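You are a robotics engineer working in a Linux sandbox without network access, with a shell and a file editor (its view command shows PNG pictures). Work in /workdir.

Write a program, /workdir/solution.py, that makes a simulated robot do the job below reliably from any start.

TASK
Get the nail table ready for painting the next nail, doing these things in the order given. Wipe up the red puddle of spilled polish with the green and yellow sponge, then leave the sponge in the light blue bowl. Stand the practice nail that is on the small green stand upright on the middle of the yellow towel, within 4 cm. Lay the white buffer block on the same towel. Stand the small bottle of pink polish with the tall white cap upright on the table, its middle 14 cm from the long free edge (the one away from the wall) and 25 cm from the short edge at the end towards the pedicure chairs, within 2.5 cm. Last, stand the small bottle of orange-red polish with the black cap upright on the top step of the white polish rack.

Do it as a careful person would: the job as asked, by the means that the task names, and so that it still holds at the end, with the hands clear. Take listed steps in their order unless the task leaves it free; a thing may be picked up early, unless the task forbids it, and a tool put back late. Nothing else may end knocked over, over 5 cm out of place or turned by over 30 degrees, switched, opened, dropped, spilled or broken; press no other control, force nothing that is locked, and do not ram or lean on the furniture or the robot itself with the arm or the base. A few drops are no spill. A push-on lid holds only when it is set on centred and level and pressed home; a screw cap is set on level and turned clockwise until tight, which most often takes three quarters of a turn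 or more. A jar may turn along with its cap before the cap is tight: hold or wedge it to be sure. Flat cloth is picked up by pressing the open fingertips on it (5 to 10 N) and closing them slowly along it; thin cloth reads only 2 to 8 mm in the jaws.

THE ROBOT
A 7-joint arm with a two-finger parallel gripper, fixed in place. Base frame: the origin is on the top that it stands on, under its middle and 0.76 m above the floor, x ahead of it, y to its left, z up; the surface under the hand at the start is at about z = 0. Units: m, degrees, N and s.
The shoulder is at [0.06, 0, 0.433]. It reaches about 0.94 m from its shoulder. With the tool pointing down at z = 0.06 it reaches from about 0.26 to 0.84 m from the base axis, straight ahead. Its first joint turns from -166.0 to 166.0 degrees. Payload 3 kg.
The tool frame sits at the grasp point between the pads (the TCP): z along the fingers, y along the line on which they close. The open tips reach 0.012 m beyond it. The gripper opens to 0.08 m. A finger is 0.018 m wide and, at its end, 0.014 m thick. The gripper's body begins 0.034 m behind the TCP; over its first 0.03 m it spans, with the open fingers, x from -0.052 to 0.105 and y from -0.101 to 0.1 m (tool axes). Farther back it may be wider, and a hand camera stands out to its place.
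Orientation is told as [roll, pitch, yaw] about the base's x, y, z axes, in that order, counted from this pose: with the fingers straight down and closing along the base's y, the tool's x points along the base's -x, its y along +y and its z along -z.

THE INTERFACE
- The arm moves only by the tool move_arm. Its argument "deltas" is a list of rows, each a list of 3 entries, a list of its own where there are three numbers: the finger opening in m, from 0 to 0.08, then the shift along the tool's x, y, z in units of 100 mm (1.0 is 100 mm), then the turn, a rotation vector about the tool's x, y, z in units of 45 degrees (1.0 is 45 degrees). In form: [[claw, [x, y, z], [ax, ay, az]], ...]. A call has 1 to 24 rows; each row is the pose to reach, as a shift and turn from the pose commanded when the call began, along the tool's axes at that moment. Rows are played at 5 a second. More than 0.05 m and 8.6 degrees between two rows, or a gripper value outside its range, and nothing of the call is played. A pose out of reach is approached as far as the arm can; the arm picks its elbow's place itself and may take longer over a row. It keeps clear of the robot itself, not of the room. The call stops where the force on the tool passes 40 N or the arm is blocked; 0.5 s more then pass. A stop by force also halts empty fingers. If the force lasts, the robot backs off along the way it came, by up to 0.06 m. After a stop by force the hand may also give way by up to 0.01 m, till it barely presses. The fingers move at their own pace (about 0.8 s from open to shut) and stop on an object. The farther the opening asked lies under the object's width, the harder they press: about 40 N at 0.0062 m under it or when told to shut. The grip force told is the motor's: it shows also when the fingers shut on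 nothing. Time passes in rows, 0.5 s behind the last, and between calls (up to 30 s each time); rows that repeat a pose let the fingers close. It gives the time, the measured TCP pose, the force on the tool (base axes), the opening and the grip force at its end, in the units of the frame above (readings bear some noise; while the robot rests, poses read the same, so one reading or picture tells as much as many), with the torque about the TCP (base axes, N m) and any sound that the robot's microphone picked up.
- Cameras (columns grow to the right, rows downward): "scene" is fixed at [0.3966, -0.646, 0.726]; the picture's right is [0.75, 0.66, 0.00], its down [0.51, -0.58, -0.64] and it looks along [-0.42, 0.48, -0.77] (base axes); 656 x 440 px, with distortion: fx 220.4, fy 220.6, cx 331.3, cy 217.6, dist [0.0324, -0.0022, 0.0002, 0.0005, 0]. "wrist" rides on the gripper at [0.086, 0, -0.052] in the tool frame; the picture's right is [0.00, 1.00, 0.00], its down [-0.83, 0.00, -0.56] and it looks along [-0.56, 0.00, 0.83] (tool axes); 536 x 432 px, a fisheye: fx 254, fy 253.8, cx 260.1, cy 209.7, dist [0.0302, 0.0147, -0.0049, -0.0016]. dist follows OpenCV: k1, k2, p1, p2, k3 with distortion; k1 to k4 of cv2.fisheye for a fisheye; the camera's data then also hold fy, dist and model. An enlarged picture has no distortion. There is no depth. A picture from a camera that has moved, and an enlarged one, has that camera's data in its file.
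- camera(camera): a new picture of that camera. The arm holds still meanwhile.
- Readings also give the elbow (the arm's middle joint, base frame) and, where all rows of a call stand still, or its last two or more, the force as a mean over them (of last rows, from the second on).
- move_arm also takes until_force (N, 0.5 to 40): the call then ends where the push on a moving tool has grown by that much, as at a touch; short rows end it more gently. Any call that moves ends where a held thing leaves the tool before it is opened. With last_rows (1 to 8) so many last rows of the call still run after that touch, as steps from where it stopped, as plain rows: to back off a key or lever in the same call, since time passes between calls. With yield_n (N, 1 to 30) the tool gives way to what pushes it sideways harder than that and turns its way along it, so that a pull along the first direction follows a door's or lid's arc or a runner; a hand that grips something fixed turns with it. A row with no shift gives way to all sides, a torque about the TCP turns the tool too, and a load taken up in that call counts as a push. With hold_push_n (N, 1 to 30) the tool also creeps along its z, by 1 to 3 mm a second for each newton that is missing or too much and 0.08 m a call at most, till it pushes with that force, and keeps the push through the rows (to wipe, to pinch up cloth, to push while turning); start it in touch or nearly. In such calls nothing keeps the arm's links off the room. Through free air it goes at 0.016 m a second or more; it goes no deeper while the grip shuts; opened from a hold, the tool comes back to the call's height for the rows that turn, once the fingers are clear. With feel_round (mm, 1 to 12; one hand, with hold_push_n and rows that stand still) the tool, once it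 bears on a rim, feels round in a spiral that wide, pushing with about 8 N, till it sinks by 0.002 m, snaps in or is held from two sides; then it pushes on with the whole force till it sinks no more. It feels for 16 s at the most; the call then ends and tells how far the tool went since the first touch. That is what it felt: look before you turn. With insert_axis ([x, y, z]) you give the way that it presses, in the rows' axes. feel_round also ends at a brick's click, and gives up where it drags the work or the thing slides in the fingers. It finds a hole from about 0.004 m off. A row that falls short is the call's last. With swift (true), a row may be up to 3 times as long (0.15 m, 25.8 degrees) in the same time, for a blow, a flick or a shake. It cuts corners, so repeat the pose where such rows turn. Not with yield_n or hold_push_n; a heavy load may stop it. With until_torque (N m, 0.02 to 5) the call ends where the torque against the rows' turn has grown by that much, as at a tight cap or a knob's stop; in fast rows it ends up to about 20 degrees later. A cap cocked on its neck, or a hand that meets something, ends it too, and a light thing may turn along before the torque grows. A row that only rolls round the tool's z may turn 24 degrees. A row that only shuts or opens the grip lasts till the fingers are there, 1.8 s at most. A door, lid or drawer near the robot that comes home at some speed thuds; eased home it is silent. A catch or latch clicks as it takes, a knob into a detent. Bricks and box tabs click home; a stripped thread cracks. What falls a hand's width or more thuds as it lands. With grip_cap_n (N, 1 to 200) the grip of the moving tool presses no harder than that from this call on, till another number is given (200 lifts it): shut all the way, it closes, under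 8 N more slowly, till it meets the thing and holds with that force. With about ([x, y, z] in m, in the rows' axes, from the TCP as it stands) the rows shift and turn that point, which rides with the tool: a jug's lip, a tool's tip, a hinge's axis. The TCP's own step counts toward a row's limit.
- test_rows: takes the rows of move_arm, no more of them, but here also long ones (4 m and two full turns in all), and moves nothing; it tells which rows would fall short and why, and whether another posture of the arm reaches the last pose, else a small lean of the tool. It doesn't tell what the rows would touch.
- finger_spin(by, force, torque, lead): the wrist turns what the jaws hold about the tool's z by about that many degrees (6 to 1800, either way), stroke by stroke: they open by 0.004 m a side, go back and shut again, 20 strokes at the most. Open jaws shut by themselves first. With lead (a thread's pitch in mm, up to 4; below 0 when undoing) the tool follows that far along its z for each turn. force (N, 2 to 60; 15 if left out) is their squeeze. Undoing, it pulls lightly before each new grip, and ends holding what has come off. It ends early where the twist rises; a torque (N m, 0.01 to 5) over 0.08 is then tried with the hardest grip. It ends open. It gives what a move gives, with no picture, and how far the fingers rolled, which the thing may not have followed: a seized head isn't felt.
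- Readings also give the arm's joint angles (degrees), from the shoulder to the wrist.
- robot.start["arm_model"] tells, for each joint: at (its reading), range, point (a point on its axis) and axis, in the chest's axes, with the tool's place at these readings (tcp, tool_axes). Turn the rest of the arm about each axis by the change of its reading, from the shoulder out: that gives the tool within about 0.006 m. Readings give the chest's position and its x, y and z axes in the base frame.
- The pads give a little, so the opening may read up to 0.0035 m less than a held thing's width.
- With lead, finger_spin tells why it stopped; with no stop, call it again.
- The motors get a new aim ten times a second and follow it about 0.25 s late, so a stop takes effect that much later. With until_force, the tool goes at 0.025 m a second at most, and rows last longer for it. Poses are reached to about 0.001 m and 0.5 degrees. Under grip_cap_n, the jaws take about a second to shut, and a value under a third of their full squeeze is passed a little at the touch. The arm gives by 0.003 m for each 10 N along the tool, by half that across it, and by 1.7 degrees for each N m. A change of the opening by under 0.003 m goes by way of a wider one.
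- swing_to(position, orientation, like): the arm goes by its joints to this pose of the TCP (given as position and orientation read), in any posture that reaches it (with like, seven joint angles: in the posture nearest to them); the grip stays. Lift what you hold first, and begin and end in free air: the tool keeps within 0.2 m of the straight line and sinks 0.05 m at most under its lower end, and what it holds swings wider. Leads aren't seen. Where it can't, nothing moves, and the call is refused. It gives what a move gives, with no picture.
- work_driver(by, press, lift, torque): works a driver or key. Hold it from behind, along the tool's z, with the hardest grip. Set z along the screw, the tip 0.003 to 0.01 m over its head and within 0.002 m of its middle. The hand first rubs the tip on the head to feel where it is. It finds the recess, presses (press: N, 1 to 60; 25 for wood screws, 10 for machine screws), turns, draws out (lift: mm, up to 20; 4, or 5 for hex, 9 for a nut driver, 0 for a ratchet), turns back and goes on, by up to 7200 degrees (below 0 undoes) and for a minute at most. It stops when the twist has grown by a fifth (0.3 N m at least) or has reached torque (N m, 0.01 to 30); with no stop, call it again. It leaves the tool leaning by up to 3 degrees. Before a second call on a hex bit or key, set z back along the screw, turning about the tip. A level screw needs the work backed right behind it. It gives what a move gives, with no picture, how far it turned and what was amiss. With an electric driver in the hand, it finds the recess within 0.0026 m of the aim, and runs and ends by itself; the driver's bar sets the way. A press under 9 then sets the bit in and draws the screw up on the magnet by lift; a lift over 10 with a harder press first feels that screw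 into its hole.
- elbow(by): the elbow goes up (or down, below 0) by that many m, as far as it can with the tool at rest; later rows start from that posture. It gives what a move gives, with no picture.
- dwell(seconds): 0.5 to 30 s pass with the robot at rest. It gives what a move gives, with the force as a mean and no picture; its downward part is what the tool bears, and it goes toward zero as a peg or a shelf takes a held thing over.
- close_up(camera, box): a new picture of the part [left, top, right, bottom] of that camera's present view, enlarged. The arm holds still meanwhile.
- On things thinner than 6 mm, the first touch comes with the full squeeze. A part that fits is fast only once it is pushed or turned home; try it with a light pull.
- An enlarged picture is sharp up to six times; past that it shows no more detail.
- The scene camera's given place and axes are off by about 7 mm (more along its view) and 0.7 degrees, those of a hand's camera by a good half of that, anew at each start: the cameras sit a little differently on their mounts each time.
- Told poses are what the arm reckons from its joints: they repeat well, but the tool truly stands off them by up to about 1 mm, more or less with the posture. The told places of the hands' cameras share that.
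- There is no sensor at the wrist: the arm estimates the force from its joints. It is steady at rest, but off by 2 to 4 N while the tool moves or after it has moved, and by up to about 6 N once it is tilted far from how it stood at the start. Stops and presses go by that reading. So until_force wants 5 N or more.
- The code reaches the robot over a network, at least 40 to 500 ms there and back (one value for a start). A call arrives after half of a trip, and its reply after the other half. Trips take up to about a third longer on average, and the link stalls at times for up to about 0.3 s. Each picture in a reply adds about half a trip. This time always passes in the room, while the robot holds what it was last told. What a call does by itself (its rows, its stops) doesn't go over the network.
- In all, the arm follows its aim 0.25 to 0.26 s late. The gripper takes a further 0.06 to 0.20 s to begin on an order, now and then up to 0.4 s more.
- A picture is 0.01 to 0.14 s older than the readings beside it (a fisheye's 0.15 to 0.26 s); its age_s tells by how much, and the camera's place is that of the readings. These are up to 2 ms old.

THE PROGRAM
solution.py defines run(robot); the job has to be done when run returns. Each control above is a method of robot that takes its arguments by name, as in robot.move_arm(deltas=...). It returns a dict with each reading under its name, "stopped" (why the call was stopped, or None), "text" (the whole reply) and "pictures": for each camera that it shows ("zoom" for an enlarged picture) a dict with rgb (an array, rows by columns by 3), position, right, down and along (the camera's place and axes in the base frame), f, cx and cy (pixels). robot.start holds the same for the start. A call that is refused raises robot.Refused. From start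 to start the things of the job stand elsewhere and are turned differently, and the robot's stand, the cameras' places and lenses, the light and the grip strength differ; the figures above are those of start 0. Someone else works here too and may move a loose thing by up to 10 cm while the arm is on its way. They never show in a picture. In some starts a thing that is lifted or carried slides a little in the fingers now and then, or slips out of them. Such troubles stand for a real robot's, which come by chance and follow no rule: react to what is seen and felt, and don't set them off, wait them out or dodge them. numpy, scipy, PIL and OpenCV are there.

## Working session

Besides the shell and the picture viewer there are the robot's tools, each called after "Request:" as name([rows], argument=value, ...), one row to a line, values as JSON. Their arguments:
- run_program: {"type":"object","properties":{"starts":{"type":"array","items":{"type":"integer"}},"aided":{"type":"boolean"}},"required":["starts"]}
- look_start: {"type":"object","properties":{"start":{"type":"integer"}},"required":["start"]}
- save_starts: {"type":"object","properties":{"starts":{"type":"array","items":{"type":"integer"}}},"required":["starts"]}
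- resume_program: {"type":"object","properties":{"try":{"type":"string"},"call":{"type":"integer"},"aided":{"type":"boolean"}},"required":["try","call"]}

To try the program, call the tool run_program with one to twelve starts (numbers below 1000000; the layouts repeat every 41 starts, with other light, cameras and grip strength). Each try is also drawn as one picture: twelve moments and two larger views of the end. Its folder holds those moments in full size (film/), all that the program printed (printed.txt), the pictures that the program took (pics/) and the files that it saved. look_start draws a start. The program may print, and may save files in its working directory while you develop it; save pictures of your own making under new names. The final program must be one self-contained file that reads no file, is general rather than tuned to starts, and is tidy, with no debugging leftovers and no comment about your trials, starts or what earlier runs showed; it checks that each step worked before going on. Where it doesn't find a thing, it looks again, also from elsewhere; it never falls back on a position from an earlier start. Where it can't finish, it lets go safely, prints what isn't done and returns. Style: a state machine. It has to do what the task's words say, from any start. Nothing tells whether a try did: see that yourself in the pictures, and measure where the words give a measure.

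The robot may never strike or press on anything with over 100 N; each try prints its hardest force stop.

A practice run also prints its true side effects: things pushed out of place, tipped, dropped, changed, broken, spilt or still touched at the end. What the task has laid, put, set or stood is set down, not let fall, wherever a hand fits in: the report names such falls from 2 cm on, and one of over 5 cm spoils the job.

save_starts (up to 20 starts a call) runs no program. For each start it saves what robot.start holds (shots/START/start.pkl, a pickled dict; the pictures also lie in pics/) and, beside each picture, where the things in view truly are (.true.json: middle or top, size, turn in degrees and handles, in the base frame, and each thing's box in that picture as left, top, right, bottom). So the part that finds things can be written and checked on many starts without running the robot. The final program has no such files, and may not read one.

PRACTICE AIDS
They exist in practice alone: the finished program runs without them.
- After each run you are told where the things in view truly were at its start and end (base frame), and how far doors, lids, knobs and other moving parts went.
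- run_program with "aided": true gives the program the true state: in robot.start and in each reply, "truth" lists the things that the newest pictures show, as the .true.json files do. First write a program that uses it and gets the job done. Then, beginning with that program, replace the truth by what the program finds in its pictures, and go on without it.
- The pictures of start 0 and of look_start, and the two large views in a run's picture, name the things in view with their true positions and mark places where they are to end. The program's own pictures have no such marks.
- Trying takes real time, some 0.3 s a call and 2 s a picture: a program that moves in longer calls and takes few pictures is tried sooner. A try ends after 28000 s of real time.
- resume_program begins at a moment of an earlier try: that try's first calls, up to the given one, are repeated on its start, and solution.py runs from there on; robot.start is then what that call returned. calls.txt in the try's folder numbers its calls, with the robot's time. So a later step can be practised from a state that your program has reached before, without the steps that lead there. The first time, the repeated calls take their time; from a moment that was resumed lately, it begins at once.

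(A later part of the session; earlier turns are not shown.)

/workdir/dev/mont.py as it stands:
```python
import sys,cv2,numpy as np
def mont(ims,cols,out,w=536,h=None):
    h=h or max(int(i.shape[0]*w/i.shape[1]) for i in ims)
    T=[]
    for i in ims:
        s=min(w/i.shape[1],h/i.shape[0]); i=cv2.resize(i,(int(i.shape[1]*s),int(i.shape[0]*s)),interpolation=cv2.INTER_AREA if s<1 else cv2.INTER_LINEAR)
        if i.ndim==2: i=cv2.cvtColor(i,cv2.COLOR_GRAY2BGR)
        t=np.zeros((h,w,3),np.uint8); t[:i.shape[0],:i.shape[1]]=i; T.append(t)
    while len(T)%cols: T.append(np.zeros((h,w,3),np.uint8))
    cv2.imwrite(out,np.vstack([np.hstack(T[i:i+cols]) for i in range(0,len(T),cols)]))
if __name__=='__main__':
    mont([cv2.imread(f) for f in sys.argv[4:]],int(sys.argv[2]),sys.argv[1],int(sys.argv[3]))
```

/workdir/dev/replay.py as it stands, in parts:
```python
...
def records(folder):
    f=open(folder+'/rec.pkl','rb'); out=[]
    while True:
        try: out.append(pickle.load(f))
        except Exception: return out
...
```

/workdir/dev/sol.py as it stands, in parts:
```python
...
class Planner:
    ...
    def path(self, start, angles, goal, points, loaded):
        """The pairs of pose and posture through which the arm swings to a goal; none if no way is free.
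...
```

Request:
run_program(starts=[27,33,25,16,24,14,35,15], aided=true)

```text
start 27: the program ran to its end; ended at 299 s after 178 calls; force stops 0; side effects: none; picture: runs/015_start27/film.png
truly, at the start (base frame, m): sponge middle [0.433, 0.025, 0.016]; soak bowl middle [0.249, -0.249, 0.028], turned 68.0 degrees; practice nail on the green stand middle [0.412, 0.342, 0.013], turned -24.0 degrees; yellow hand towel middle [0.287, 0.782, 0.003], its own corners [[0.133, 0.632, 0.003], [0.415, 0.627, 0.003], [0.431, 0.914, 0.003], [0.148, 0.92, 0.003]], 100% lying open; white buffer block middle [0.18, 0.4, 0.013], turned -64.0 degrees; pink polish middle [0.2, 0.3, 0.025], turned -90.0 degrees; nail table top [0.255, 0.225, 0.0], turned 0.0 degrees; coral polish middle [0.26, 0.23, 0.025], turned -70.0 degrees; top step of the polish rack top [0.585, 0.14, 0.061], turned 0.0 degrees; pink polish brush cap middle [0.2, 0.3, 0.042], turned -90.0 degrees; nail lamp key middle [0.36, 0.5, 0.099], slid to -0.0 (shut 0.0, open 0.002); coral polish brush cap middle [0.26, 0.23, 0.042], turned -70.0 degrees; nail lamp middle [0.4, 0.5, 0.049], turned 0.0 degrees; practice nail on the gold stand middle [0.185, 0.14, 0.013], turned 0.0 degrees
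truly, at the end (base frame, m): sponge middle [0.251, -0.249, 0.036]; soak bowl middle [0.249, -0.249, 0.028], turned 68.0 degrees; practice nail on the green stand middle [0.292, 0.786, 0.018], turned -56.0 degrees; yellow hand towel middle [0.287, 0.782, 0.003], its own corners [[0.135, 0.633, 0.003], [0.415, 0.627, 0.003], [0.431, 0.914, 0.004], [0.148, 0.92, 0.003]], 100% lying open; white buffer block middle [0.288, 0.719, 0.018], turned -4.0 degrees; pink polish middle [0.021, 0.693, 0.025], turned -61.0 degrees; nail table top [0.255, 0.225, 0.0], turned 0.0 degrees; coral polish middle [0.588, 0.248, 0.087], turned 93.0 degrees; top step of the polish rack top [0.585, 0.14, 0.061], turned 0.0 degrees; sanitiser spray trigger middle [0.404, -0.29, 0.18], turned to -0.0 degrees (shut 0.0, open 20.0); sanitiser spray middle [0.435, -0.29, 0.112], turned 0.0 degrees; spa disinfectant cap middle [0.565, -0.27, 0.174], turned -90.0 degrees; pumice stone middle [0.23, -0.4, 0.016], turned 20.0 degrees; practice nail on the blue stand middle [0.4, -0.18, 0.013], turned 0.0 degrees; spa disinfectant middle [0.565, -0.27, 0.089], turned -90.0 degrees; cuticle oil cap middle [0.57, -0.175, 0.104], turned -90.0 degrees
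truly, parts that move: nail lamp key slides from 0 (shut) to 2 (open) mm: -0 at the start, -0 to -0 on the way, -0 at the end; sanitiser spray trigger turns from 0 (shut) to 20 (open) degrees: -0 at the start, -0 to -0 on the way, -0 at the end; massage lotion pump slides from 0 (shut) to 13 (open) mm: -0 at the start, -0 to -0 on the way, -0 at the end; dial turns from 0 (shut) to 355 (open) degrees: 0 at the start, 0 to 0 on the way, 0 at the end
GRIP: the hand did not get down (stopped in row 3: the force on the tool changed by as much as was asked; the commanded pose now lies on the row's line, as far along as the tool got)
The table is ready.

start 33: the program ran to its end; ended at 281 s after 171 calls; force stops 0; side effects: swab was pushed out of place; swab was pushed out of place; swab was pushed out of place; picture: runs/015_start33/film.png
truly, at the start (base frame, m): sponge middle [0.069, -0.191, 0.016]; soak bowl middle [0.0, -0.337, 0.028], turned 33.0 degrees; practice nail on the green stand middle [0.408, 0.005, 0.013], turned -69.0 degrees; yellow hand towel middle [0.756, 0.35, 0.003], its own corners [[0.541, 0.353, 0.003], [0.737, 0.15, 0.003], [0.951, 0.342, 0.003], [0.755, 0.546, 0.003]], 100% lying open; white buffer block middle [0.274, 0.231, 0.013], turned 86.0 degrees; pink polish middle [0.354, 0.071, 0.025], turned -135.0 degrees; nail table top [0.339, -0.021, 0.0], turned -45.0 degrees; coral polish middle [0.346, -0.021, 0.025], turned -115.0 degrees; top step of the polish rack top [0.513, -0.314, 0.061], turned -45.0 degrees; nail lamp key middle [0.608, 0.099, 0.099], slid to -0.0 (shut 0.0, open 0.002); pink polish brush cap middle [0.354, 0.071, 0.042], turned -135.0 degrees; nail lamp middle [0.636, 0.071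, 0.049], turned -45.0 degrees; coral polish brush cap middle [0.346, -0.021, 0.042], turned -115.0 degrees
truly, at the end (base frame, m): sponge middle [0.0, -0.337, 0.036]; soak bowl middle [0.0, -0.337, 0.028], turned 33.0 degrees; practice nail on the green stand middle [0.762, 0.35, 0.018], turned 112.0 degrees; yellow hand towel middle [0.756, 0.351, 0.003], its own corners [[0.541, 0.353, 0.003], [0.737, 0.152, 0.003], [0.95, 0.342, 0.004], [0.755, 0.546, 0.003]], 100% lying open; white buffer block middle [0.664, 0.356, 0.018], turned 72.0 degrees; pink polish middle [0.509, 0.481, 0.025], turned -102.0 degrees; nail table top [0.339, -0.021, 0.0], turned -45.0 degrees; coral polish middle [0.586, -0.238, 0.087], turned 54.0 degrees; top step of the polish rack top [0.513, -0.314, 0.061], turned -45.0 degrees; sanitiser spray trigger middle [0.081, -0.491, 0.18], turned to -0.0 degrees (shut 0.0, open 20.0); sanitiser spray middle [0.103, -0.513, 0.112], turned -45.0 degrees; pumice stone middle [-0.12, -0.446, 0.016], turned -25.0 degrees; spa disinfectant cap middle [0.209, -0.59, 0.174], turned -135.0 degrees; practice nail on the blue stand middle [0.156, -0.41, 0.013], turned -45.0 degrees; cotton swab middle [0.154, -0.307, 0.003], turned -38.0 degrees; nail brush middle [-0.106, -0.177, 0.017], turned -45.0 degrees
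truly, parts that move: nail lamp key slides from 0 (shut) to 2 (open) mm: -0 at the start, -0 to -0 on the way, -0 at the end; sanitiser spray trigger turns from 0 (shut) to 20 (open) degrees: -0 at the start, -0 to -0 on the way, -0 at the end; massage lotion pump slides from 0 (shut) to 13 (open) mm: -0 at the start, -0 to -0 on the way, -0 at the end; dial turns from 0 (shut) to 355 (open) degrees: 0 at the start, 0 to 0 on the way, 0 at the end
The table is ready.

start 25: the program ran to its end; ended at 658 s after 370 calls; force stops 0; side effects: sponge tipped; sponge was laid on the spill, not wiped over it; picture: runs/015_start25/film.png
truly, at the start (base frame, m): sponge middle [0.106, -0.177, 0.016]; soak bowl middle [0.25, -0.468, 0.028], turned 95.0 degrees; practice nail on the green stand middle [0.423, 0.106, 0.013], turned -57.0 degrees; yellow hand towel middle [0.287, 0.582, 0.003], its own corners [[0.133, 0.432, 0.003], [0.415, 0.427, 0.003], [0.431, 0.714, 0.003], [0.148, 0.72, 0.003]], 100% lying open; white buffer block middle [0.202, 0.376, 0.013], turned -93.0 degrees; pink polish middle [0.2, 0.1, 0.025], turned -90.0 degrees; nail table top [0.255, 0.025, 0.0], turned 0.0 degrees; coral polish middle [0.26, 0.03, 0.025], turned -70.0 degrees; top step of the polish rack top [0.585, -0.06, 0.061], turned 0.0 degrees; nail lamp key middle [0.36, 0.3, 0.099], slid to -0.0 (shut 0.0, open 0.002); nail lamp plug middle [0.624, 0.47, 0.2], turned -90.0 degrees; nail lamp middle [0.4, 0.3, 0.049], turned 0.0 degrees; massage lotion pump middle [0.561, 0.54, 0.156], slid to -0.0 (shut 0.0, open 0.013); nail lamp cord middle [0.584, 0.407, 0.036]; massage lotion bottle middle [0.575, 0.54, 0.061], turned -90.0 degrees; black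 polish brush cap middle [0.523, 0.07, 0.054], turned -88.0 degrees
truly, at the end (base frame, m): sponge middle [0.111, -0.223, 0.033]; soak bowl middle [0.25, -0.468, 0.028], turned 95.0 degrees; practice nail on the green stand middle [0.423, 0.106, 0.013], turned -57.0 degrees; yellow hand towel middle [0.287, 0.582, 0.003], its own corners [[0.133, 0.432, 0.003], [0.415, 0.427, 0.003], [0.431, 0.714, 0.003], [0.148, 0.72, 0.003]], 100% lying open; white buffer block middle [0.202, 0.376, 0.013], turned -93.0 degrees; pink polish middle [0.2, 0.1, 0.025], turned -90.0 degrees; nail table top [0.255, 0.025, 0.0], turned 0.0 degrees; coral polish middle [0.26, 0.03, 0.025], turned -70.0 degrees; top step of the polish rack top [0.585, -0.06, 0.061], turned 0.0 degrees; taupe polish brush cap middle [0.587, -0.02, 0.104], turned -95.0 degrees; white polish brush cap middle [0.523, 0.005, 0.054], turned -84.0 degrees; black polish brush cap middle [0.523, 0.07, 0.054], turned -88.0 degrees; teal polish brush cap middle [0.587, -0.075, 0.104], turned -94.0 degrees; mint polish brush cap middle [0.523, -0.06, 0.054], turned -101.0 degrees; taupe polish middle [0.587, -0.02, 0.087], turned -95.0 degrees; yellow polish brush cap middle [0.587, -0.13, 0.104], turned -80.0 degrees
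truly, parts that move: nail lamp key slides from 0 (shut) to 2 (open) mm: -0 at the start, -0 to -0 on the way, -0 at the end; massage lotion pump slides from 0 (shut) to 13 (open) mm: -0 at the start, -0 to -0 on the way, -0 at the end; sanitiser spray trigger turns from 0 (shut) to 20 (open) degrees: -0 at the start, -0 to -0 on the way, -0 at the end
SEARCH: the sponge is not found
SEARCH: the sponge is not found
SEARCH: the sponge is not found
SEARCH: the sponge is not found
SEARCH: the sponge is not found
SEARCH: the sponge is not found
SEARCH: the sponge is not found
SEARCH: the sponge is not found
SEARCH: the sponge is not found
Not done: wipe up the puddle; leave the sponge in the bowl; stand the practice nail on the middle of the towel; lay the buffer block on the towel; stand the pink polish at its place; stand the orange-red polish on the rack's top step.

start 16: the program ran to its end; ended at 284 s after 172 calls; force stops 0; side effects: none; picture: runs/015_start16/film.png
truly, at the start (base frame, m): sponge middle [0.299, -0.18, 0.016]; soak bowl middle [0.191, -0.327, 0.028], turned -179.0 degrees; practice nail on the green stand middle [0.327, 0.131, 0.013], turned -15.0 degrees; yellow hand towel middle [0.287, 0.582, 0.003], its own corners [[0.133, 0.432, 0.003], [0.415, 0.427, 0.003], [0.431, 0.714, 0.003], [0.148, 0.72, 0.003]], 100% lying open; white buffer block middle [-0.021, 0.24, 0.013], turned 156.0 degrees; pink polish middle [0.2, 0.1, 0.025], turned -90.0 degrees; nail table top [0.255, 0.025, 0.0], turned 0.0 degrees; coral polish middle [0.26, 0.03, 0.025], turned -70.0 degrees; top step of the polish rack top [0.562, 0.008, 0.061], turned 16.0 degrees; taupe polish brush cap middle [0.553, 0.047, 0.104], turned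 -79.0 degrees; teal polish brush cap middle [0.568, -0.005, 0.104], turned -78.0 degrees; yellow polish brush cap middle [0.583, -0.058, 0.104], turned -63.0 degrees; taupe polish middle [0.553, 0.047, 0.087], turned -79.0 degrees; teal polish middle [0.568, -0.005, 0.087], turned -78.0 degrees; mint polish brush cap middle [0.502, -0.009, 0.054], turned -85.0 degrees; yellow polish middle [0.583, -0.058, 0.087], turned -63.0 degrees
truly, at the end (base frame, m): sponge middle [0.193, -0.326, 0.036]; soak bowl middle [0.191, -0.327, 0.028], turned -179.0 degrees; practice nail on the green stand middle [0.294, 0.587, 0.018], turned 25.0 degrees; yellow hand towel middle [0.287, 0.582, 0.003], its own corners [[0.133, 0.432, 0.003], [0.415, 0.427, 0.003], [0.431, 0.714, 0.003], [0.148, 0.72, 0.003]], 100% lying open; white buffer block middle [-0.017, 0.246, 0.013], turned 156.0 degrees; pink polish middle [0.2, 0.1, 0.025], turned -90.0 degrees; nail table top [0.255, 0.025, 0.0], turned 0.0 degrees; coral polish middle [0.26, 0.03, 0.025], turned -70.0 degrees; pink polish brush cap middle [0.2, 0.1, 0.042], turned -90.0 degrees; nail lamp key middle [0.36, 0.3, 0.099], slid to -0.0 (shut 0.0, open 0.002)
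truly, parts that move: nail lamp key slides from 0 (shut) to 2 (open) mm: -0 at the start, -0 to -0 on the way, -0 at the end; sanitiser spray trigger turns from 0 (shut) to 20 (open) degrees: -0 at the start, -0 to -0 on the way, -0 at the end; massage lotion pump slides from 0 (shut) to 13 (open) mm: -0 at the start, -0 to -0 on the way, -0 at the end; dial turns from 0 (shut) to 355 (open) degrees: 0 at the start, 0 to 0 on the way, 0 at the end
REACH: the hand has no room to take the buffer block
REACH: the hand has no room to take the buffer block
REACH: the hand has no room to take the buffer block
REACH: the hand has no room to take the buffer block
REACH: the hand has no room to take the buffer block
REACH: the hand has no room to take the buffer block
REACH: the hand has no room to take the buffer block
REACH: the hand has no room to take the buffer block
REACH: the hand has no room to take the buffer block
Not done: lay the buffer block on the towel; stand the pink polish at its place; stand the orange-red polish on the rack's top step.

start 24: the program ran to its end; ended at 341 s after 192 calls; force stops 0; side effects: none; picture: runs/015_start24/film.png
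truly, at the start (base frame, m): sponge middle [0.122, -0.168, 0.016]; soak bowl middle [0.258, -0.331, 0.028], turned -95.0 degrees; practice nail on the green stand middle [0.34, 0.26, 0.013], turned -10.0 degrees; yellow hand towel middle [0.287, 0.682, 0.003], its own corners [[0.133, 0.532, 0.003], [0.415, 0.527, 0.003], [0.431, 0.814, 0.003], [0.148, 0.82, 0.003]], 100% lying open; white buffer block middle [0.196, 0.303, 0.013], turned 100.0 degrees; pink polish middle [0.2, 0.2, 0.025], turned -90.0 degrees; nail table top [0.255, 0.125, 0.0], turned 0.0 degrees; coral polish middle [0.26, 0.13, 0.025], turned -70.0 degrees; top step of the polish rack top [0.585, 0.04, 0.061], turned 0.0 degrees; nail lamp key middle [0.36, 0.4, 0.099], slid to -0.0 (shut 0.0, open 0.002); nail lamp middle [0.4, 0.4, 0.049], turned 0.0 degrees; black polish brush cap middle [0.523, 0.17, 0.054], turned -88.0 degrees; coral polish brush cap middle [0.26, 0.13, 0.042], turned -70.0 degrees; pink polish brush cap middle [0.2, 0.2, 0.042], turned -90.0 degrees; black polish middle [0.523, 0.17, 0.037], turned -88.0 degrees; white polish brush cap middle [0.523, 0.105, 0.054], turned -84.0 degrees
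truly, at the end (base frame, m): sponge middle [0.26, -0.331, 0.036]; soak bowl middle [0.259, -0.331, 0.028], turned -94.0 degrees; practice nail on the green stand middle [0.294, 0.69, 0.018], turned 30.0 degrees; yellow hand towel middle [0.287, 0.682, 0.003], its own corners [[0.133, 0.532, 0.003], [0.415, 0.527, 0.003], [0.431, 0.814, 0.003], [0.148, 0.82, 0.003]], 100% lying open; white buffer block middle [0.219, 0.626, 0.018], turned 88.0 degrees; pink polish middle [0.024, 0.602, 0.025], turned -33.0 degrees; nail table top [0.255, 0.125, 0.0], turned 0.0 degrees; coral polish middle [0.374, 0.164, 0.025], turned -59.0 degrees; top step of the polish rack top [0.585, 0.04, 0.061], turned 0.0 degrees; coral polish brush cap middle [0.374, 0.164, 0.042], turned -59.0 degrees; black polish brush cap middle [0.523, 0.17, 0.054], turned -88.0 degrees; white polish brush cap middle [0.523, 0.105, 0.054], turned -84.0 degrees; taupe polish brush cap middle [0.587, 0.08, 0.104], turned -95.0 degrees; mint polish brush cap middle [0.523, 0.04, 0.054], turned -101.0 degrees; teal polish brush cap middle [0.587, 0.025, 0.104], turned -94.0 degrees; black polish middle [0.523, 0.17, 0.037], turned -88.0 degrees
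truly, parts that move: nail lamp key slides from 0 (shut) to 2 (open) mm: -0 at the start, -0 to -0 on the way, -0 at the end; sanitiser spray trigger turns from 0 (shut) to 20 (open) degrees: -0 at the start, -0 to -0 on the way, -0 at the end; massage lotion pump slides from 0 (shut) to 13 (open) mm: -0 at the start, -0 to -0 on the way, -0 at the end; dial turns from 0 (shut) to 355 (open) degrees: 0 at the start, 0 to 0 on the way, 0 at the end
CARRY: it found no way there; nothing moved
CARRY: it found no way there; nothing moved
CARRY: it found no way there; nothing moved
CARRY: it found no way there; nothing moved
CARRY: it found no way there; nothing moved
CARRY: it found no way there; nothing moved
CARRY: it found no way there; nothing moved
CARRY: it found no way there; nothing moved
CARRY: it found no way there; nothing moved
Not done: stand the orange-red polish on the rack's top step.

start 14: the program ran to its end; ended at 299 s after 188 calls; force stops 0; side effects: none; picture: runs/015_start14/film.png
truly, at the start (base frame, m): sponge middle [0.095, -0.262, 0.016]; soak bowl middle [0.258, -0.544, 0.028], turned -6.0 degrees; practice nail on the green stand middle [0.436, -0.051, 0.013], turned -96.0 degrees; yellow hand towel middle [0.287, 0.482, 0.003], its own corners [[0.133, 0.332, 0.003], [0.415, 0.327, 0.003], [0.431, 0.614, 0.003], [0.148, 0.62, 0.003]], 100% lying open; white buffer block middle [0.277, 0.06, 0.013], turned 7.0 degrees; pink polish middle [0.2, 0.0, 0.025], turned -90.0 degrees; nail table top [0.255, -0.075, 0.0], turned 0.0 degrees; coral polish middle [0.26, -0.07, 0.025], turned -70.0 degrees; top step of the polish rack top [0.585, -0.16, 0.061], turned 0.0 degrees; massage lotion pump middle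 [0.561, 0.44, 0.156], slid to -0.0 (shut 0.0, open 0.013); nail lamp key middle [0.36, 0.2, 0.099], slid to -0.0 (shut 0.0, open 0.002); nail lamp plug middle [0.624, 0.37, 0.2], turned -90.0 degrees; nail lamp middle [0.4, 0.2, 0.049], turned 0.0 degrees; massage lotion bottle middle [0.575, 0.44, 0.061], turned -90.0 degrees; lotion cup middle [0.46, 0.6, 0.025], turned 0.0 degrees; nail lamp cord middle [0.584, 0.307, 0.036]
truly, at the end (base frame, m): sponge middle [0.259, -0.543, 0.037]; soak bowl middle [0.258, -0.544, 0.028], turned -6.0 degrees; practice nail on the green stand middle [0.291, 0.487, 0.018], turned -19.0 degrees; yellow hand towel middle [0.287, 0.482, 0.003], its own corners [[0.133, 0.332, 0.003], [0.415, 0.327, 0.003], [0.431, 0.614, 0.003], [0.148, 0.62, 0.003]], 100% lying open; white buffer block middle [0.366, 0.555, 0.018], turned 57.0 degrees; pink polish middle [0.021, 0.401, 0.025], turned 8.0 degrees; nail table top [0.255, -0.075, 0.0], turned 0.0 degrees; coral polish middle [0.349, -0.057, 0.025], turned -78.0 degrees; top step of the polish rack top [0.585, -0.16, 0.061], turned 0.0 degrees; taupe polish brush cap middle [0.587, -0.12, 0.104], turned -95.0 degrees; white polish brush cap middle [0.523, -0.095, 0.054], turned -84.0 degrees; teal polish brush cap middle [0.587, -0.175, 0.104], turned -94.0 degrees; black polish brush cap middle [0.523, -0.03, 0.054], turned -88.0 degrees; coral polish brush cap middle [0.349, -0.057, 0.042], turned -78.0 degrees; mint polish brush cap middle [0.523, -0.16, 0.054], turned -101.0 degrees; taupe polish middle [0.587, -0.12, 0.087], turned -95.0 degrees
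truly, parts that move: massage lotion pump slides from 0 (shut) to 13 (open) mm: -0 at the start, -0 to -0 on the way, -0 at the end; nail lamp key slides from 0 (shut) to 2 (open) mm: -0 at the start, -0 to -0 on the way, -0 at the end; sanitiser spray trigger turns from 0 (shut) to 20 (open) degrees: -0 at the start, -0 to -0 on the way, -0 at the end; dial turns from 0 (shut) to 355 (open) degrees: 0 at the start, 0 to 0 on the way, 0 at the end
CARRY: it found no way there; nothing moved
CARRY: it found no way there; nothing moved
CARRY: it found no way there; nothing moved
CARRY: it found no way there; nothing moved
CARRY: it found no way there; nothing moved
CARRY: it found no way there; nothing moved
CARRY: it found no way there; nothing moved
CARRY: it found no way there; nothing moved
CARRY: it found no way there; nothing moved
Not done: stand the orange-red polish on the rack's top step.

start 35: the program ran to its end; ended at 318 s after 187 calls; force stops 0; side effects: none; picture: runs/015_start35/film.png
truly, at the start (base frame, m): sponge middle [0.096, -0.352, 0.016]; soak bowl middle [0.108, -0.496, 0.028], turned -89.0 degrees; practice nail on the green stand middle [0.342, -0.064, 0.013], turned -79.0 degrees; yellow hand towel middle [0.287, 0.382, 0.003], its own corners [[0.133, 0.232, 0.003], [0.415, 0.227, 0.003], [0.431, 0.514, 0.003], [0.148, 0.52, 0.003]], 100% lying open; white buffer block middle [0.411, -0.077, 0.013], turned -104.0 degrees; pink polish middle [0.2, -0.1, 0.025], turned -90.0 degrees; nail table top [0.255, -0.175, 0.0], turned 0.0 degrees; coral polish middle [0.26, -0.17, 0.025], turned -70.0 degrees; top step of the polish rack top [0.58, -0.229, 0.061], turned 0.0 degrees; taupe polish brush cap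 middle [0.582, -0.189, 0.104], turned -95.0 degrees; black polish brush cap middle [0.519, -0.099, 0.054], turned -88.0 degrees; white polish brush cap middle [0.518, -0.164, 0.054], turned -84.0 degrees; teal polish brush cap middle [0.582, -0.244, 0.104], turned -95.0 degrees; taupe polish middle [0.582, -0.189, 0.087], turned -95.0 degrees; mint polish brush cap middle [0.518, -0.229, 0.054], turned -101.0 degrees; black polish middle [0.519, -0.099, 0.037], turned -88.0 degrees
truly, at the end (base frame, m): sponge middle [0.109, -0.496, 0.036]; soak bowl middle [0.108, -0.496, 0.028], turned -89.0 degrees; practice nail on the green stand middle [0.292, 0.389, 0.018], turned 43.0 degrees; yellow hand towel middle [0.287, 0.382, 0.003], its own corners [[0.134, 0.232, 0.003], [0.415, 0.227, 0.003], [0.431, 0.514, 0.003], [0.148, 0.52, 0.003]], 100% lying open; white buffer block middle [0.301, 0.313, 0.018], turned -3.0 degrees; nail table top [0.255, -0.175, 0.0], turned 0.0 degrees; coral polish middle [0.35, -0.134, 0.025], turned -110.0 degrees; top step of the polish rack top [0.58, -0.229, 0.061], turned 0.0 degrees; coral polish brush cap middle [0.35, -0.134, 0.042], turned -110.0 degrees; taupe polish brush cap middle [0.582, -0.189, 0.104], turned -95.0 degrees; white polish brush cap middle [0.518, -0.164, 0.054], turned -84.0 degrees; teal polish brush cap middle [0.582, -0.244, 0.104], turned -95.0 degrees; mint polish brush cap middle [0.518, -0.229, 0.054], turned -101.0 degrees; black polish brush cap middle [0.519, -0.099, 0.054], turned -88.0 degrees; yellow polish brush cap middle [0.582, -0.299, 0.104], turned -80.0 degrees; navy polish brush cap middle [0.518, -0.294, 0.054], turned -82.0 degrees
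truly, parts that move: nail lamp key slides from 0 (shut) to 2 (open) mm: -0 at the start, -0 to -0 on the way, -0 at the end; sanitiser spray trigger turns from 0 (shut) to 20 (open) degrees: -0 at the start, -0 to -0 on the way, -0 at the end; massage lotion pump slides from 0 (shut) to 13 (open) mm: -0 at the start, -0 to -0 on the way, -0 at the end; dial turns from 0 (shut) to 355 (open) degrees: 0 at the start, 0 to 0 on the way, 0 at the end
CARRY: it found no way there; nothing moved
CARRY: it found no way there; nothing moved
CARRY: it found no way there; nothing moved
CARRY: it found no way there; nothing moved
CARRY: it found no way there; nothing moved
CARRY: it found no way there; nothing moved
CARRY: it found no way there; nothing moved
CARRY: it found no way there; nothing moved
CARRY: it found no way there; nothing moved
Not done: stand the orange-red polish on the rack's top step.

start 15: the program ran to its end; ended at 295 s after 194 calls; force stops 0; side effects: none; picture: runs/015_start15/film.png
truly, at the start (base frame, m): sponge middle [0.09, -0.174, 0.016]; soak bowl middle [0.266, -0.437, 0.028], turned -6.0 degrees; practice nail on the green stand middle [0.333, 0.091, 0.013], turned -155.0 degrees; yellow hand towel middle [0.287, 0.582, 0.003], its own corners [[0.133, 0.432, 0.003], [0.415, 0.427, 0.003], [0.431, 0.714, 0.003], [0.148, 0.72, 0.003]], 100% lying open; white buffer block middle [0.142, 0.347, 0.013], turned -7.0 degrees; pink polish middle [0.2, 0.1, 0.025], turned -90.0 degrees; nail table top [0.255, 0.025, 0.0], turned 0.0 degrees; coral polish middle [0.26, 0.03, 0.025], turned -70.0 degrees; top step of the polish rack top [0.585, -0.06, 0.061], turned 0.0 degrees; nail lamp plug middle [0.624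, 0.47, 0.2], turned -90.0 degrees; nail lamp key middle [0.36, 0.3, 0.099], slid to -0.0 (shut 0.0, open 0.002); nail lamp middle [0.4, 0.3, 0.049], turned 0.0 degrees; massage lotion pump middle [0.561, 0.54, 0.156], slid to -0.0 (shut 0.0, open 0.013); nail lamp cord middle [0.584, 0.407, 0.036]; black polish brush cap middle [0.523, 0.07, 0.054], turned -88.0 degrees; black polish middle [0.523, 0.07, 0.037], turned -88.0 degrees
truly, at the end (base frame, m): sponge middle [0.266, -0.437, 0.036]; soak bowl middle [0.266, -0.437, 0.028], turned -6.0 degrees; practice nail on the green stand middle [0.289, 0.585, 0.018], turned -83.0 degrees; yellow hand towel middle [0.287, 0.582, 0.003], its own corners [[0.133, 0.433, 0.003], [0.415, 0.427, 0.003], [0.431, 0.714, 0.003], [0.148, 0.72, 0.003]], 100% lying open; white buffer block middle [0.222, 0.661, 0.018], turned -2.0 degrees; pink polish middle [0.017, 0.498, 0.025], turned -24.0 degrees; nail table top [0.255, 0.025, 0.0], turned 0.0 degrees; coral polish middle [0.349, 0.041, 0.025], turned -122.0 degrees; top step of the polish rack top [0.585, -0.06, 0.061], turned 0.0 degrees; taupe polish brush cap middle [0.587, -0.02, 0.104], turned -95.0 degrees; white polish brush cap middle [0.523, 0.005, 0.054], turned -84.0 degrees; black polish brush cap middle [0.523, 0.07, 0.054], turned -88.0 degrees; teal polish brush cap middle [0.587, -0.075, 0.104], turned -94.0 degrees; coral polish brush cap middle [0.349, 0.041, 0.042], turned -122.0 degrees; mint polish brush cap middle [0.523, -0.06, 0.054], turned -101.0 degrees; taupe polish middle [0.587, -0.02, 0.087], turned -95.0 degrees
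truly, parts that move: nail lamp key slides from 0 (shut) to 2 (open) mm: -0 at the start, -0 to -0 on the way, -0 at the end; massage lotion pump slides from 0 (shut) to 13 (open) mm: -0 at the start, -0 to -0 on the way, -0 at the end; sanitiser spray trigger turns from 0 (shut) to 20 (open) degrees: -0 at the start, -0 to -0 on the way, -0 at the end; dial turns from 0 (shut) to 355 (open) degrees: 0 at the start, 0 to 0 on the way, 0 at the end
CARRY: it found no way there; nothing moved
CARRY: it found no way there; nothing moved
CARRY: it found no way there; nothing moved
CARRY: it found no way there; nothing moved
CARRY: it found no way there; nothing moved
CARRY: it found no way there; nothing moved
CARRY: it found no way there; nothing moved
CARRY: it found no way there; nothing moved
CARRY: it found no way there; nothing moved
Not done: stand the orange-red polish on the rack's top step.
```

```bash
cd /workdir && for s in 24 14; do grep -B7 -m1 REFUSED runs/015_start$s/log.txt | tr -s ' ' | cut -c1-150; done; python - <<'E'
import sys; sys.path.insert(0,'dev')
from replay import *
for s in (24,14,35,15):
    R=records(f'runs/015_start{s}')
    for i,(n,k,d) in enumerate(R):
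        if isinstance(d,str):
            prev=[r[2] for r in R[:i] if isinstance(r[2],dict) and 'position' in r[2]][-1]
            print(s,i,'from',prev['position'],prev['orientation'],np.round(prev['joint angles']),'\n   to',np.round(k['position'],3),np.round(k['orientation']),np.round(k['like'])); break
E
```

```text
 133 move_ 5 t=253 p=[0.2824 0.1357 0.1353] F=[-0.3 -1. -0.7] gap=0.0211 q=[ 25 12 4 159 7 38 -176] 
CARRY [orange-red polish] cpu=16
 chosen p=[0.588 0.148 0.119] az=16 r=0.55 tw=25 tilt=-30 clear [0.012]
 path n=5 top=0.23 cost=8.4
 134 swing 0 t=254 p=[0.316 0.1555 0.2299] F=[-1. 0.3 0.2] gap=0.0211 q=[ 24 -2 4 154 6 58 -175] 
 135 swing 0 t=256 p=[0.3975 0.1676 0.2302] F=[-2.4 0. 0.9] gap=0.0211 q=[ 18 1 -1 151 40 47 -144] 
 136 swing 0 t=258 p=[0.4812 0.1657 0.2294] F=[-1.9 -1.1 0. ] gap=0.0211 q=[ 21 5 4 149 88 16 -120] 
 137 swing_to REFUSED it found no way there; nothing moved
 129 move_ 5 t=220 p=[ 0.2787 -0.0782 0.1352] F=[-0.4 1.2 -1.9] gap=0.0211 q=[ -22 10 1 164 1 37 -179] 
CARRY [orange-red polish] cpu=14
 chosen p=[ 0.585 -0.05 0.119] az=-5 r=0.53 tw=14 tilt=-30 clear [0.0126]
 path n=5 top=0.20 cost=7.7
 130 swing 0 t=222 p=[ 0.3894 -0.1179 0.1598] F=[-0.9 1. -2.4] gap=0.0211 q=[ -22 16 2 143 1 51 -178] 
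 131 swing 0 t=223 p=[ 0.4144 -0.0936 0.1715] F=[-0.9 -1.3 -0.7] gap=0.0211 q=[ -26 12 4 149 38 43 -155] 
 132 swing 0 t=226 p=[ 0.4374 -0.0657 0.1841] F=[-1.7 -0.1 -0.4] gap=0.0211 q=[ -22 6 12 156 96 22 -142] 
 133 swing_to REFUSED it found no way there; nothing moved
24 137 from [0.4812, 0.1657, 0.2294] [-0.1, -30.1, 59.7] [  21.    5.    4.  149.   88.   16. -120.] 
   to [0.567 0.152 0.23 ] [  0. -30. -10.] [ 74.  28. -43. 140.  64.  -4. -16.]
14 133 from [0.4374, -0.0657, 0.1841] [0.3, -30.2, 39.4] [ -22.    6.   12.  156.   96.   22. -142.] 
   to [ 0.459 -0.034  0.196] [ -0. -30. -20.] [  8.  15.  -2. 167.  24. -31.   3.]
35 136 from [0.4712, -0.1623, 0.23] [0.0, -30.0, 37.0] [ -30.    4.    7.  150.   69.   27. -124.] 
   to [ 0.56  -0.113  0.23 ] [  0. -30. -20.] [ -3.  15.  -4. 150.  23. -16.  -9.]
15 138 from [0.441, 0.0436, 0.1838] [0.0, -29.8, 54.4] [  -1.    7.    9.  156.   98.   21. -142.] 
   to [0.458 0.041 0.196] [  0. -30. -10.] [ 20.  15.  -2. 167.  25. -31.   3.]
```

```bash
cd /workdir && for s in 25 27 33; do echo == $s; dev/lg 015_start$s "^DRAG" 14 | sed 's/q=\[.*\]//'; done; echo == 16; grep -A9 "^DRAG" runs/015_start16/log.txt | tr -s ' ' | sed 's/q=\[.*\]//' | cut -c1-110 | head -32; grep -h "  plan.*DRAG" runs/015_start*/log.txt
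```

```text
== 25
DRAG [sponge]
 34 1 t=62 p=[ 0.1088 -0.1853 0.0747] F=[-0.2 -0.4 -0.7] gap=0.0000  
 inhand [-22. -1. 55. 0.]
 35 12 t=65 p=[ 0.1074 -0.1789 0.0427] F=[0.1 0.5 3.2] gap=0.0000  {'until_force': 5} STOP 11: 
 inhand [-11. -1. 24. 0.]
 36 19 t=69 p=[ 0.1229 -0.2666 0.0416] F=[-0.5 0.1 0.5] gap=0.0000  
 inhand [35. -3. 30. 0.]
 37 5 t=71 p=[ 0.1271 -0.2861 0.1185] F=[ 0.2 -0.7 -0.3] gap=0.0000  
 38 2 t=73 p=[ 0.1272 -0.2861 0.1182] F=[-0.2 0.1 0.3] gap=0.0793  
 39 camera
 find sponge n=1 score=-1.00 [ 0.013 -0.178 0. ] yaw=-123 up=1.00 err [-98.3 45.3] 
SEARCH [sponge]
 chosen p=[ 0.137 -0.344 0.201] az=-77 r=0.35 tw=3 tilt=20 clear [0.08]
 path n=1 top=0.20 cost=1.3
 40 swing 0 t=75 p=[ 0.1376 -0.3445 0.2017] F=[ 0.5 0.1 -1.3] gap=0.0793  
== 27
DRAG [sponge]
 31 1 t=51 p=[0.4345 0.0253 0.0725] F=[0. 1.3 1. ] gap=0.0000  
 inhand [ 2. 1. 56. 0.]
 32 12 t=54 p=[0.4335 0.0253 0.0424] F=[-0.3 0. 5.2] gap=0.0000  {'until_force': 5} STOP 11: 
 inhand [ 0. 0. 26. 0.]
 33 13 t=57 p=[0.3882 0.0637 0.0423] F=[ 2.1 -0.4 1.5] gap=0.0000  
 34 5 t=58 p=[0.3872 0.064 0.1205] F=[-0.8 0.1 0.6] gap=0.0000  
 35 2 t=60 p=[0.3872 0.064 0.1204] F=[-0.8 0.1 0.7] gap=0.0799  
 36 camera
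 find sponge n=1 score=0.96 [0.388 0.063 0. ] yaw=90 up=1.00 err [ 0.3 -0.1] 
REACH [sponge]
 plan p=[0.388 0.073 0.025] az=13 r=0.34 tw=-78 tilt=0 cost=3 hold [0.01 0. 0.025] open 0.08 clear [0.02]
 path n=1 top=0.11 cost=1.3
 37 swing 0 t=64 p=[0.3883 0.0725 0.1049] F=[ 1. -1.8 -0.4] gap=0.0799  
 38 camera
== 33
DRAG [sponge]
 33 1 t=49 p=[ 0.066 -0.1973 0.0757] F=[-0.2 -0.5 -0.4] gap=0.0000  
 34 12 t=52 p=[ 0.0681 -0.1912 0.0429] F=[-1.6 -0.7 3.7] gap=0.0000  {'until_force': 5} STOP 11: 
 inhand [-13. 1. 24. 0.]
 35 19 t=56 p=[ 0.1367 -0.2489 0.0417] F=[-3.3 1.9 3.5] gap=0.0000  
 inhand [-11. -3. 23. 0.]
 36 5 t=58 p=[ 0.1275 -0.2673 0.1178] F=[ 0. 0.4 -0.5] gap=0.0000  
 37 2 t=60 p=[ 0.1275 -0.2672 0.1177] F=[ 0. 0.5 -0.7] gap=0.0799  
 38 camera
 find sponge n=1 score=0.96 [ 0.135 -0.248 0. ] yaw=141 up=1.00 err [ 0.1 -0.2] 
REACH [sponge]
 plan p=[ 0.143 -0.255 0.025] az=-72 r=0.27 tw=-33 tilt=20 cost=6 hold [0.01 0. 0.025] open 0.08 clear [0.0089]
 path n=1 top=0.10 cost=1.4
 39 swing 0 t=63 p=[ 0.1542 -0.2635 0.1035] F=[-0.2 0.1 -0.7] gap=0.0799  
 40 camera
== 16
DRAG [buffer block] cpu=11
 78 move_ 1 t=132 p=[-0.033 0.2548 0.069 ] F=[0.7 0.5 0.1] gap=0.0000  
 inhand [-18. -15. 54. 0.]
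 79 move_ 11 t=135 p=[-0.034 0.249 0.04 ] F=[1.6 0.4 1.8] gap=0.0000  {'until_force': 5} stopped in row 9: the
 inhand [ -9. -15. 27. 0.]
 80 move_ 20 t=140 p=[0.0146 0.3325 0.0397] F=[ 1.4 0.4 -1. ] gap=0.0000  
 81 move_ 7 t=142 p=[0.0305 0.3616 0.0386] F=[0.3 0.3 0.7] gap=0.0000  
 82 move_ 5 t=143 p=[0.0356 0.3809 0.117 ] F=[ 0.8 -0.2 0.9] gap=0.0000  
 83 move_ 2 t=145 p=[0.0356 0.3809 0.1167] F=[ 1. -0.2 0.9] gap=0.0454  
 84 camera
--
DRAG [buffer block] cpu=12
 89 move_ 1 t=152 p=[-0.0185 0.2507 0.0686] F=[ 0.2 -0.7 0.3] gap=0.0000  
 inhand [-21. -1. 53. 0.]
 90 move_ 12 t=154 p=[-0.0196 0.2444 0.0404] F=[1.5 0.9 2.6] gap=0.0000  {'until_force': 5} stopped in row 10:
 inhand [-12. -0. 25. 0.]
 91 move_ 20 t=159 p=[0.029 0.3271 0.0398] F=[ 1.2 0.9 -0.4] gap=0.0000  
 92 move_ 7 t=161 p=[0.0448 0.3576 0.0394] F=[1.3 1. 0. ] gap=0.0000  
 93 move_ 5 t=163 p=[0.0494 0.3773 0.1165] F=[ 0.6 1.1 -0.7] gap=0.0000  
 94 move_ 2 t=164 p=[0.0493 0.3772 0.1164] F=[ 0.6 1.1 -0.6] gap=0.0448  
 95 camera
--
DRAG [buffer block] cpu=14
 100 move_ 1 t=171 p=[-0.0169 0.2538 0.0696] F=[ 1.1 0.1 -0.9] gap=0.0000  
 inhand [-19. -0. 55. 0.]
 101 move_ 12 t=173 p=[-0.0189 0.2456 0.0402] F=[1.9 1.3 0.3] gap=0.0000  {'until_force': 5} stopped in row 9:
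 inhand [-12. -1. 26. 0.]
 102 move_ 20 t=178 p=[0.0298 0.3287 0.0396] F=[ 0.3 -0.5 0. ] gap=0.0000  
 103 move_ 7 t=180 p=[0.0465 0.3573 0.0384] F=[0.3 0.1 0.7] gap=0.0000  
 104 move_ 5 t=182 p=[0.0504 0.3778 0.1163] F=[1.5 0.1 0. ] gap=0.0000  
 105 move_ 2 t=183 p=[0.0505 0.3778 0.1162] F=[1.6 0.2 0.2] gap=0.0451  
 106 camera
  plan p=[ 0.082 -0.186  0.046] az=-83 r=0.19 tw=-6 tilt=30 cost=23 hold None open 0.0  DRAG [-0.045  -0.0779  0.    ] clear [0.0277]
  plan p=[-0.032  0.247  0.04 ] az=110 r=0.26 tw=35 tilt=30 cost=28 hold None open 0.0  DRAG [0.065  0.1126 0.    ] clear [0.008]
  plan p=[-0.02   0.243  0.04 ] az=108 r=0.26 tw=33 tilt=30 cost=28 hold None open 0.0  DRAG [0.065  0.1126 0.    ] clear [0.004]
  plan p=[-0.019  0.245  0.04 ] az=108 r=0.26 tw=32 tilt=30 cost=28 hold None open 0.0  DRAG [0.065  0.1126 0.    ] clear [0.004]
  plan p=[ 0.124 -0.167  0.046] az=-69 r=0.18 tw=5 tilt=30 cost=34 hold None open 0.0  DRAG [-0.0061 -0.0345  0.    ] clear [0.008]
  plan p=[ 0.107 -0.177  0.046] az=-75 r=0.18 tw=3 tilt=30 cost=24 hold None open 0.0  DRAG [ 0.0156 -0.0886  0.    ] clear [0.017]
  plan p=[0.435 0.025 0.043] az=4 r=0.38 tw=-26 tilt=0 cost=19 hold None open 0.0  DRAG [-0.046   0.0386  0.    ] clear [0.02]
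  plan p=[ 0.069 -0.19   0.046] az=-87 r=0.19 tw=32 tilt=30 cost=29 hold None open 0.0  DRAG [ 0.0689 -0.0579  0.    ] clear [0.0155]
```

```bash
cd /workdir; wc -l src/*.py; ls dev; ls
```

```text
  210 src/a_head.py
  305 src/b_view.py
  137 src/c_table.py
  145 src/d_arm.py
  172 src/e_plan.py
  101 src/f_scene.py
  571 src/g_job.py
 1641 total
base.py
build.sh
c1.py
c2.py
data.py
e0.npy
e1.py
e2.py
e3.py
e4.py
e5.py
ed.py
geo.py
hand.py
lg
m.png
m0.png
m1.png
m2.png
mont.py
probe.py
probe_pts.pkl
rec.py
ref.pkl
replay.py
replay.txt
showlog.py
sol.py
t1.py
t10.py
t11.py
t12.py
t2.py
t3.py
t4.py
t5.py
t6.py
t7.py
t8.py
t9.py
tab.py
v0.py
v1.py
x.py
dev
pics
runs
shots
solution.py
src
start0
```

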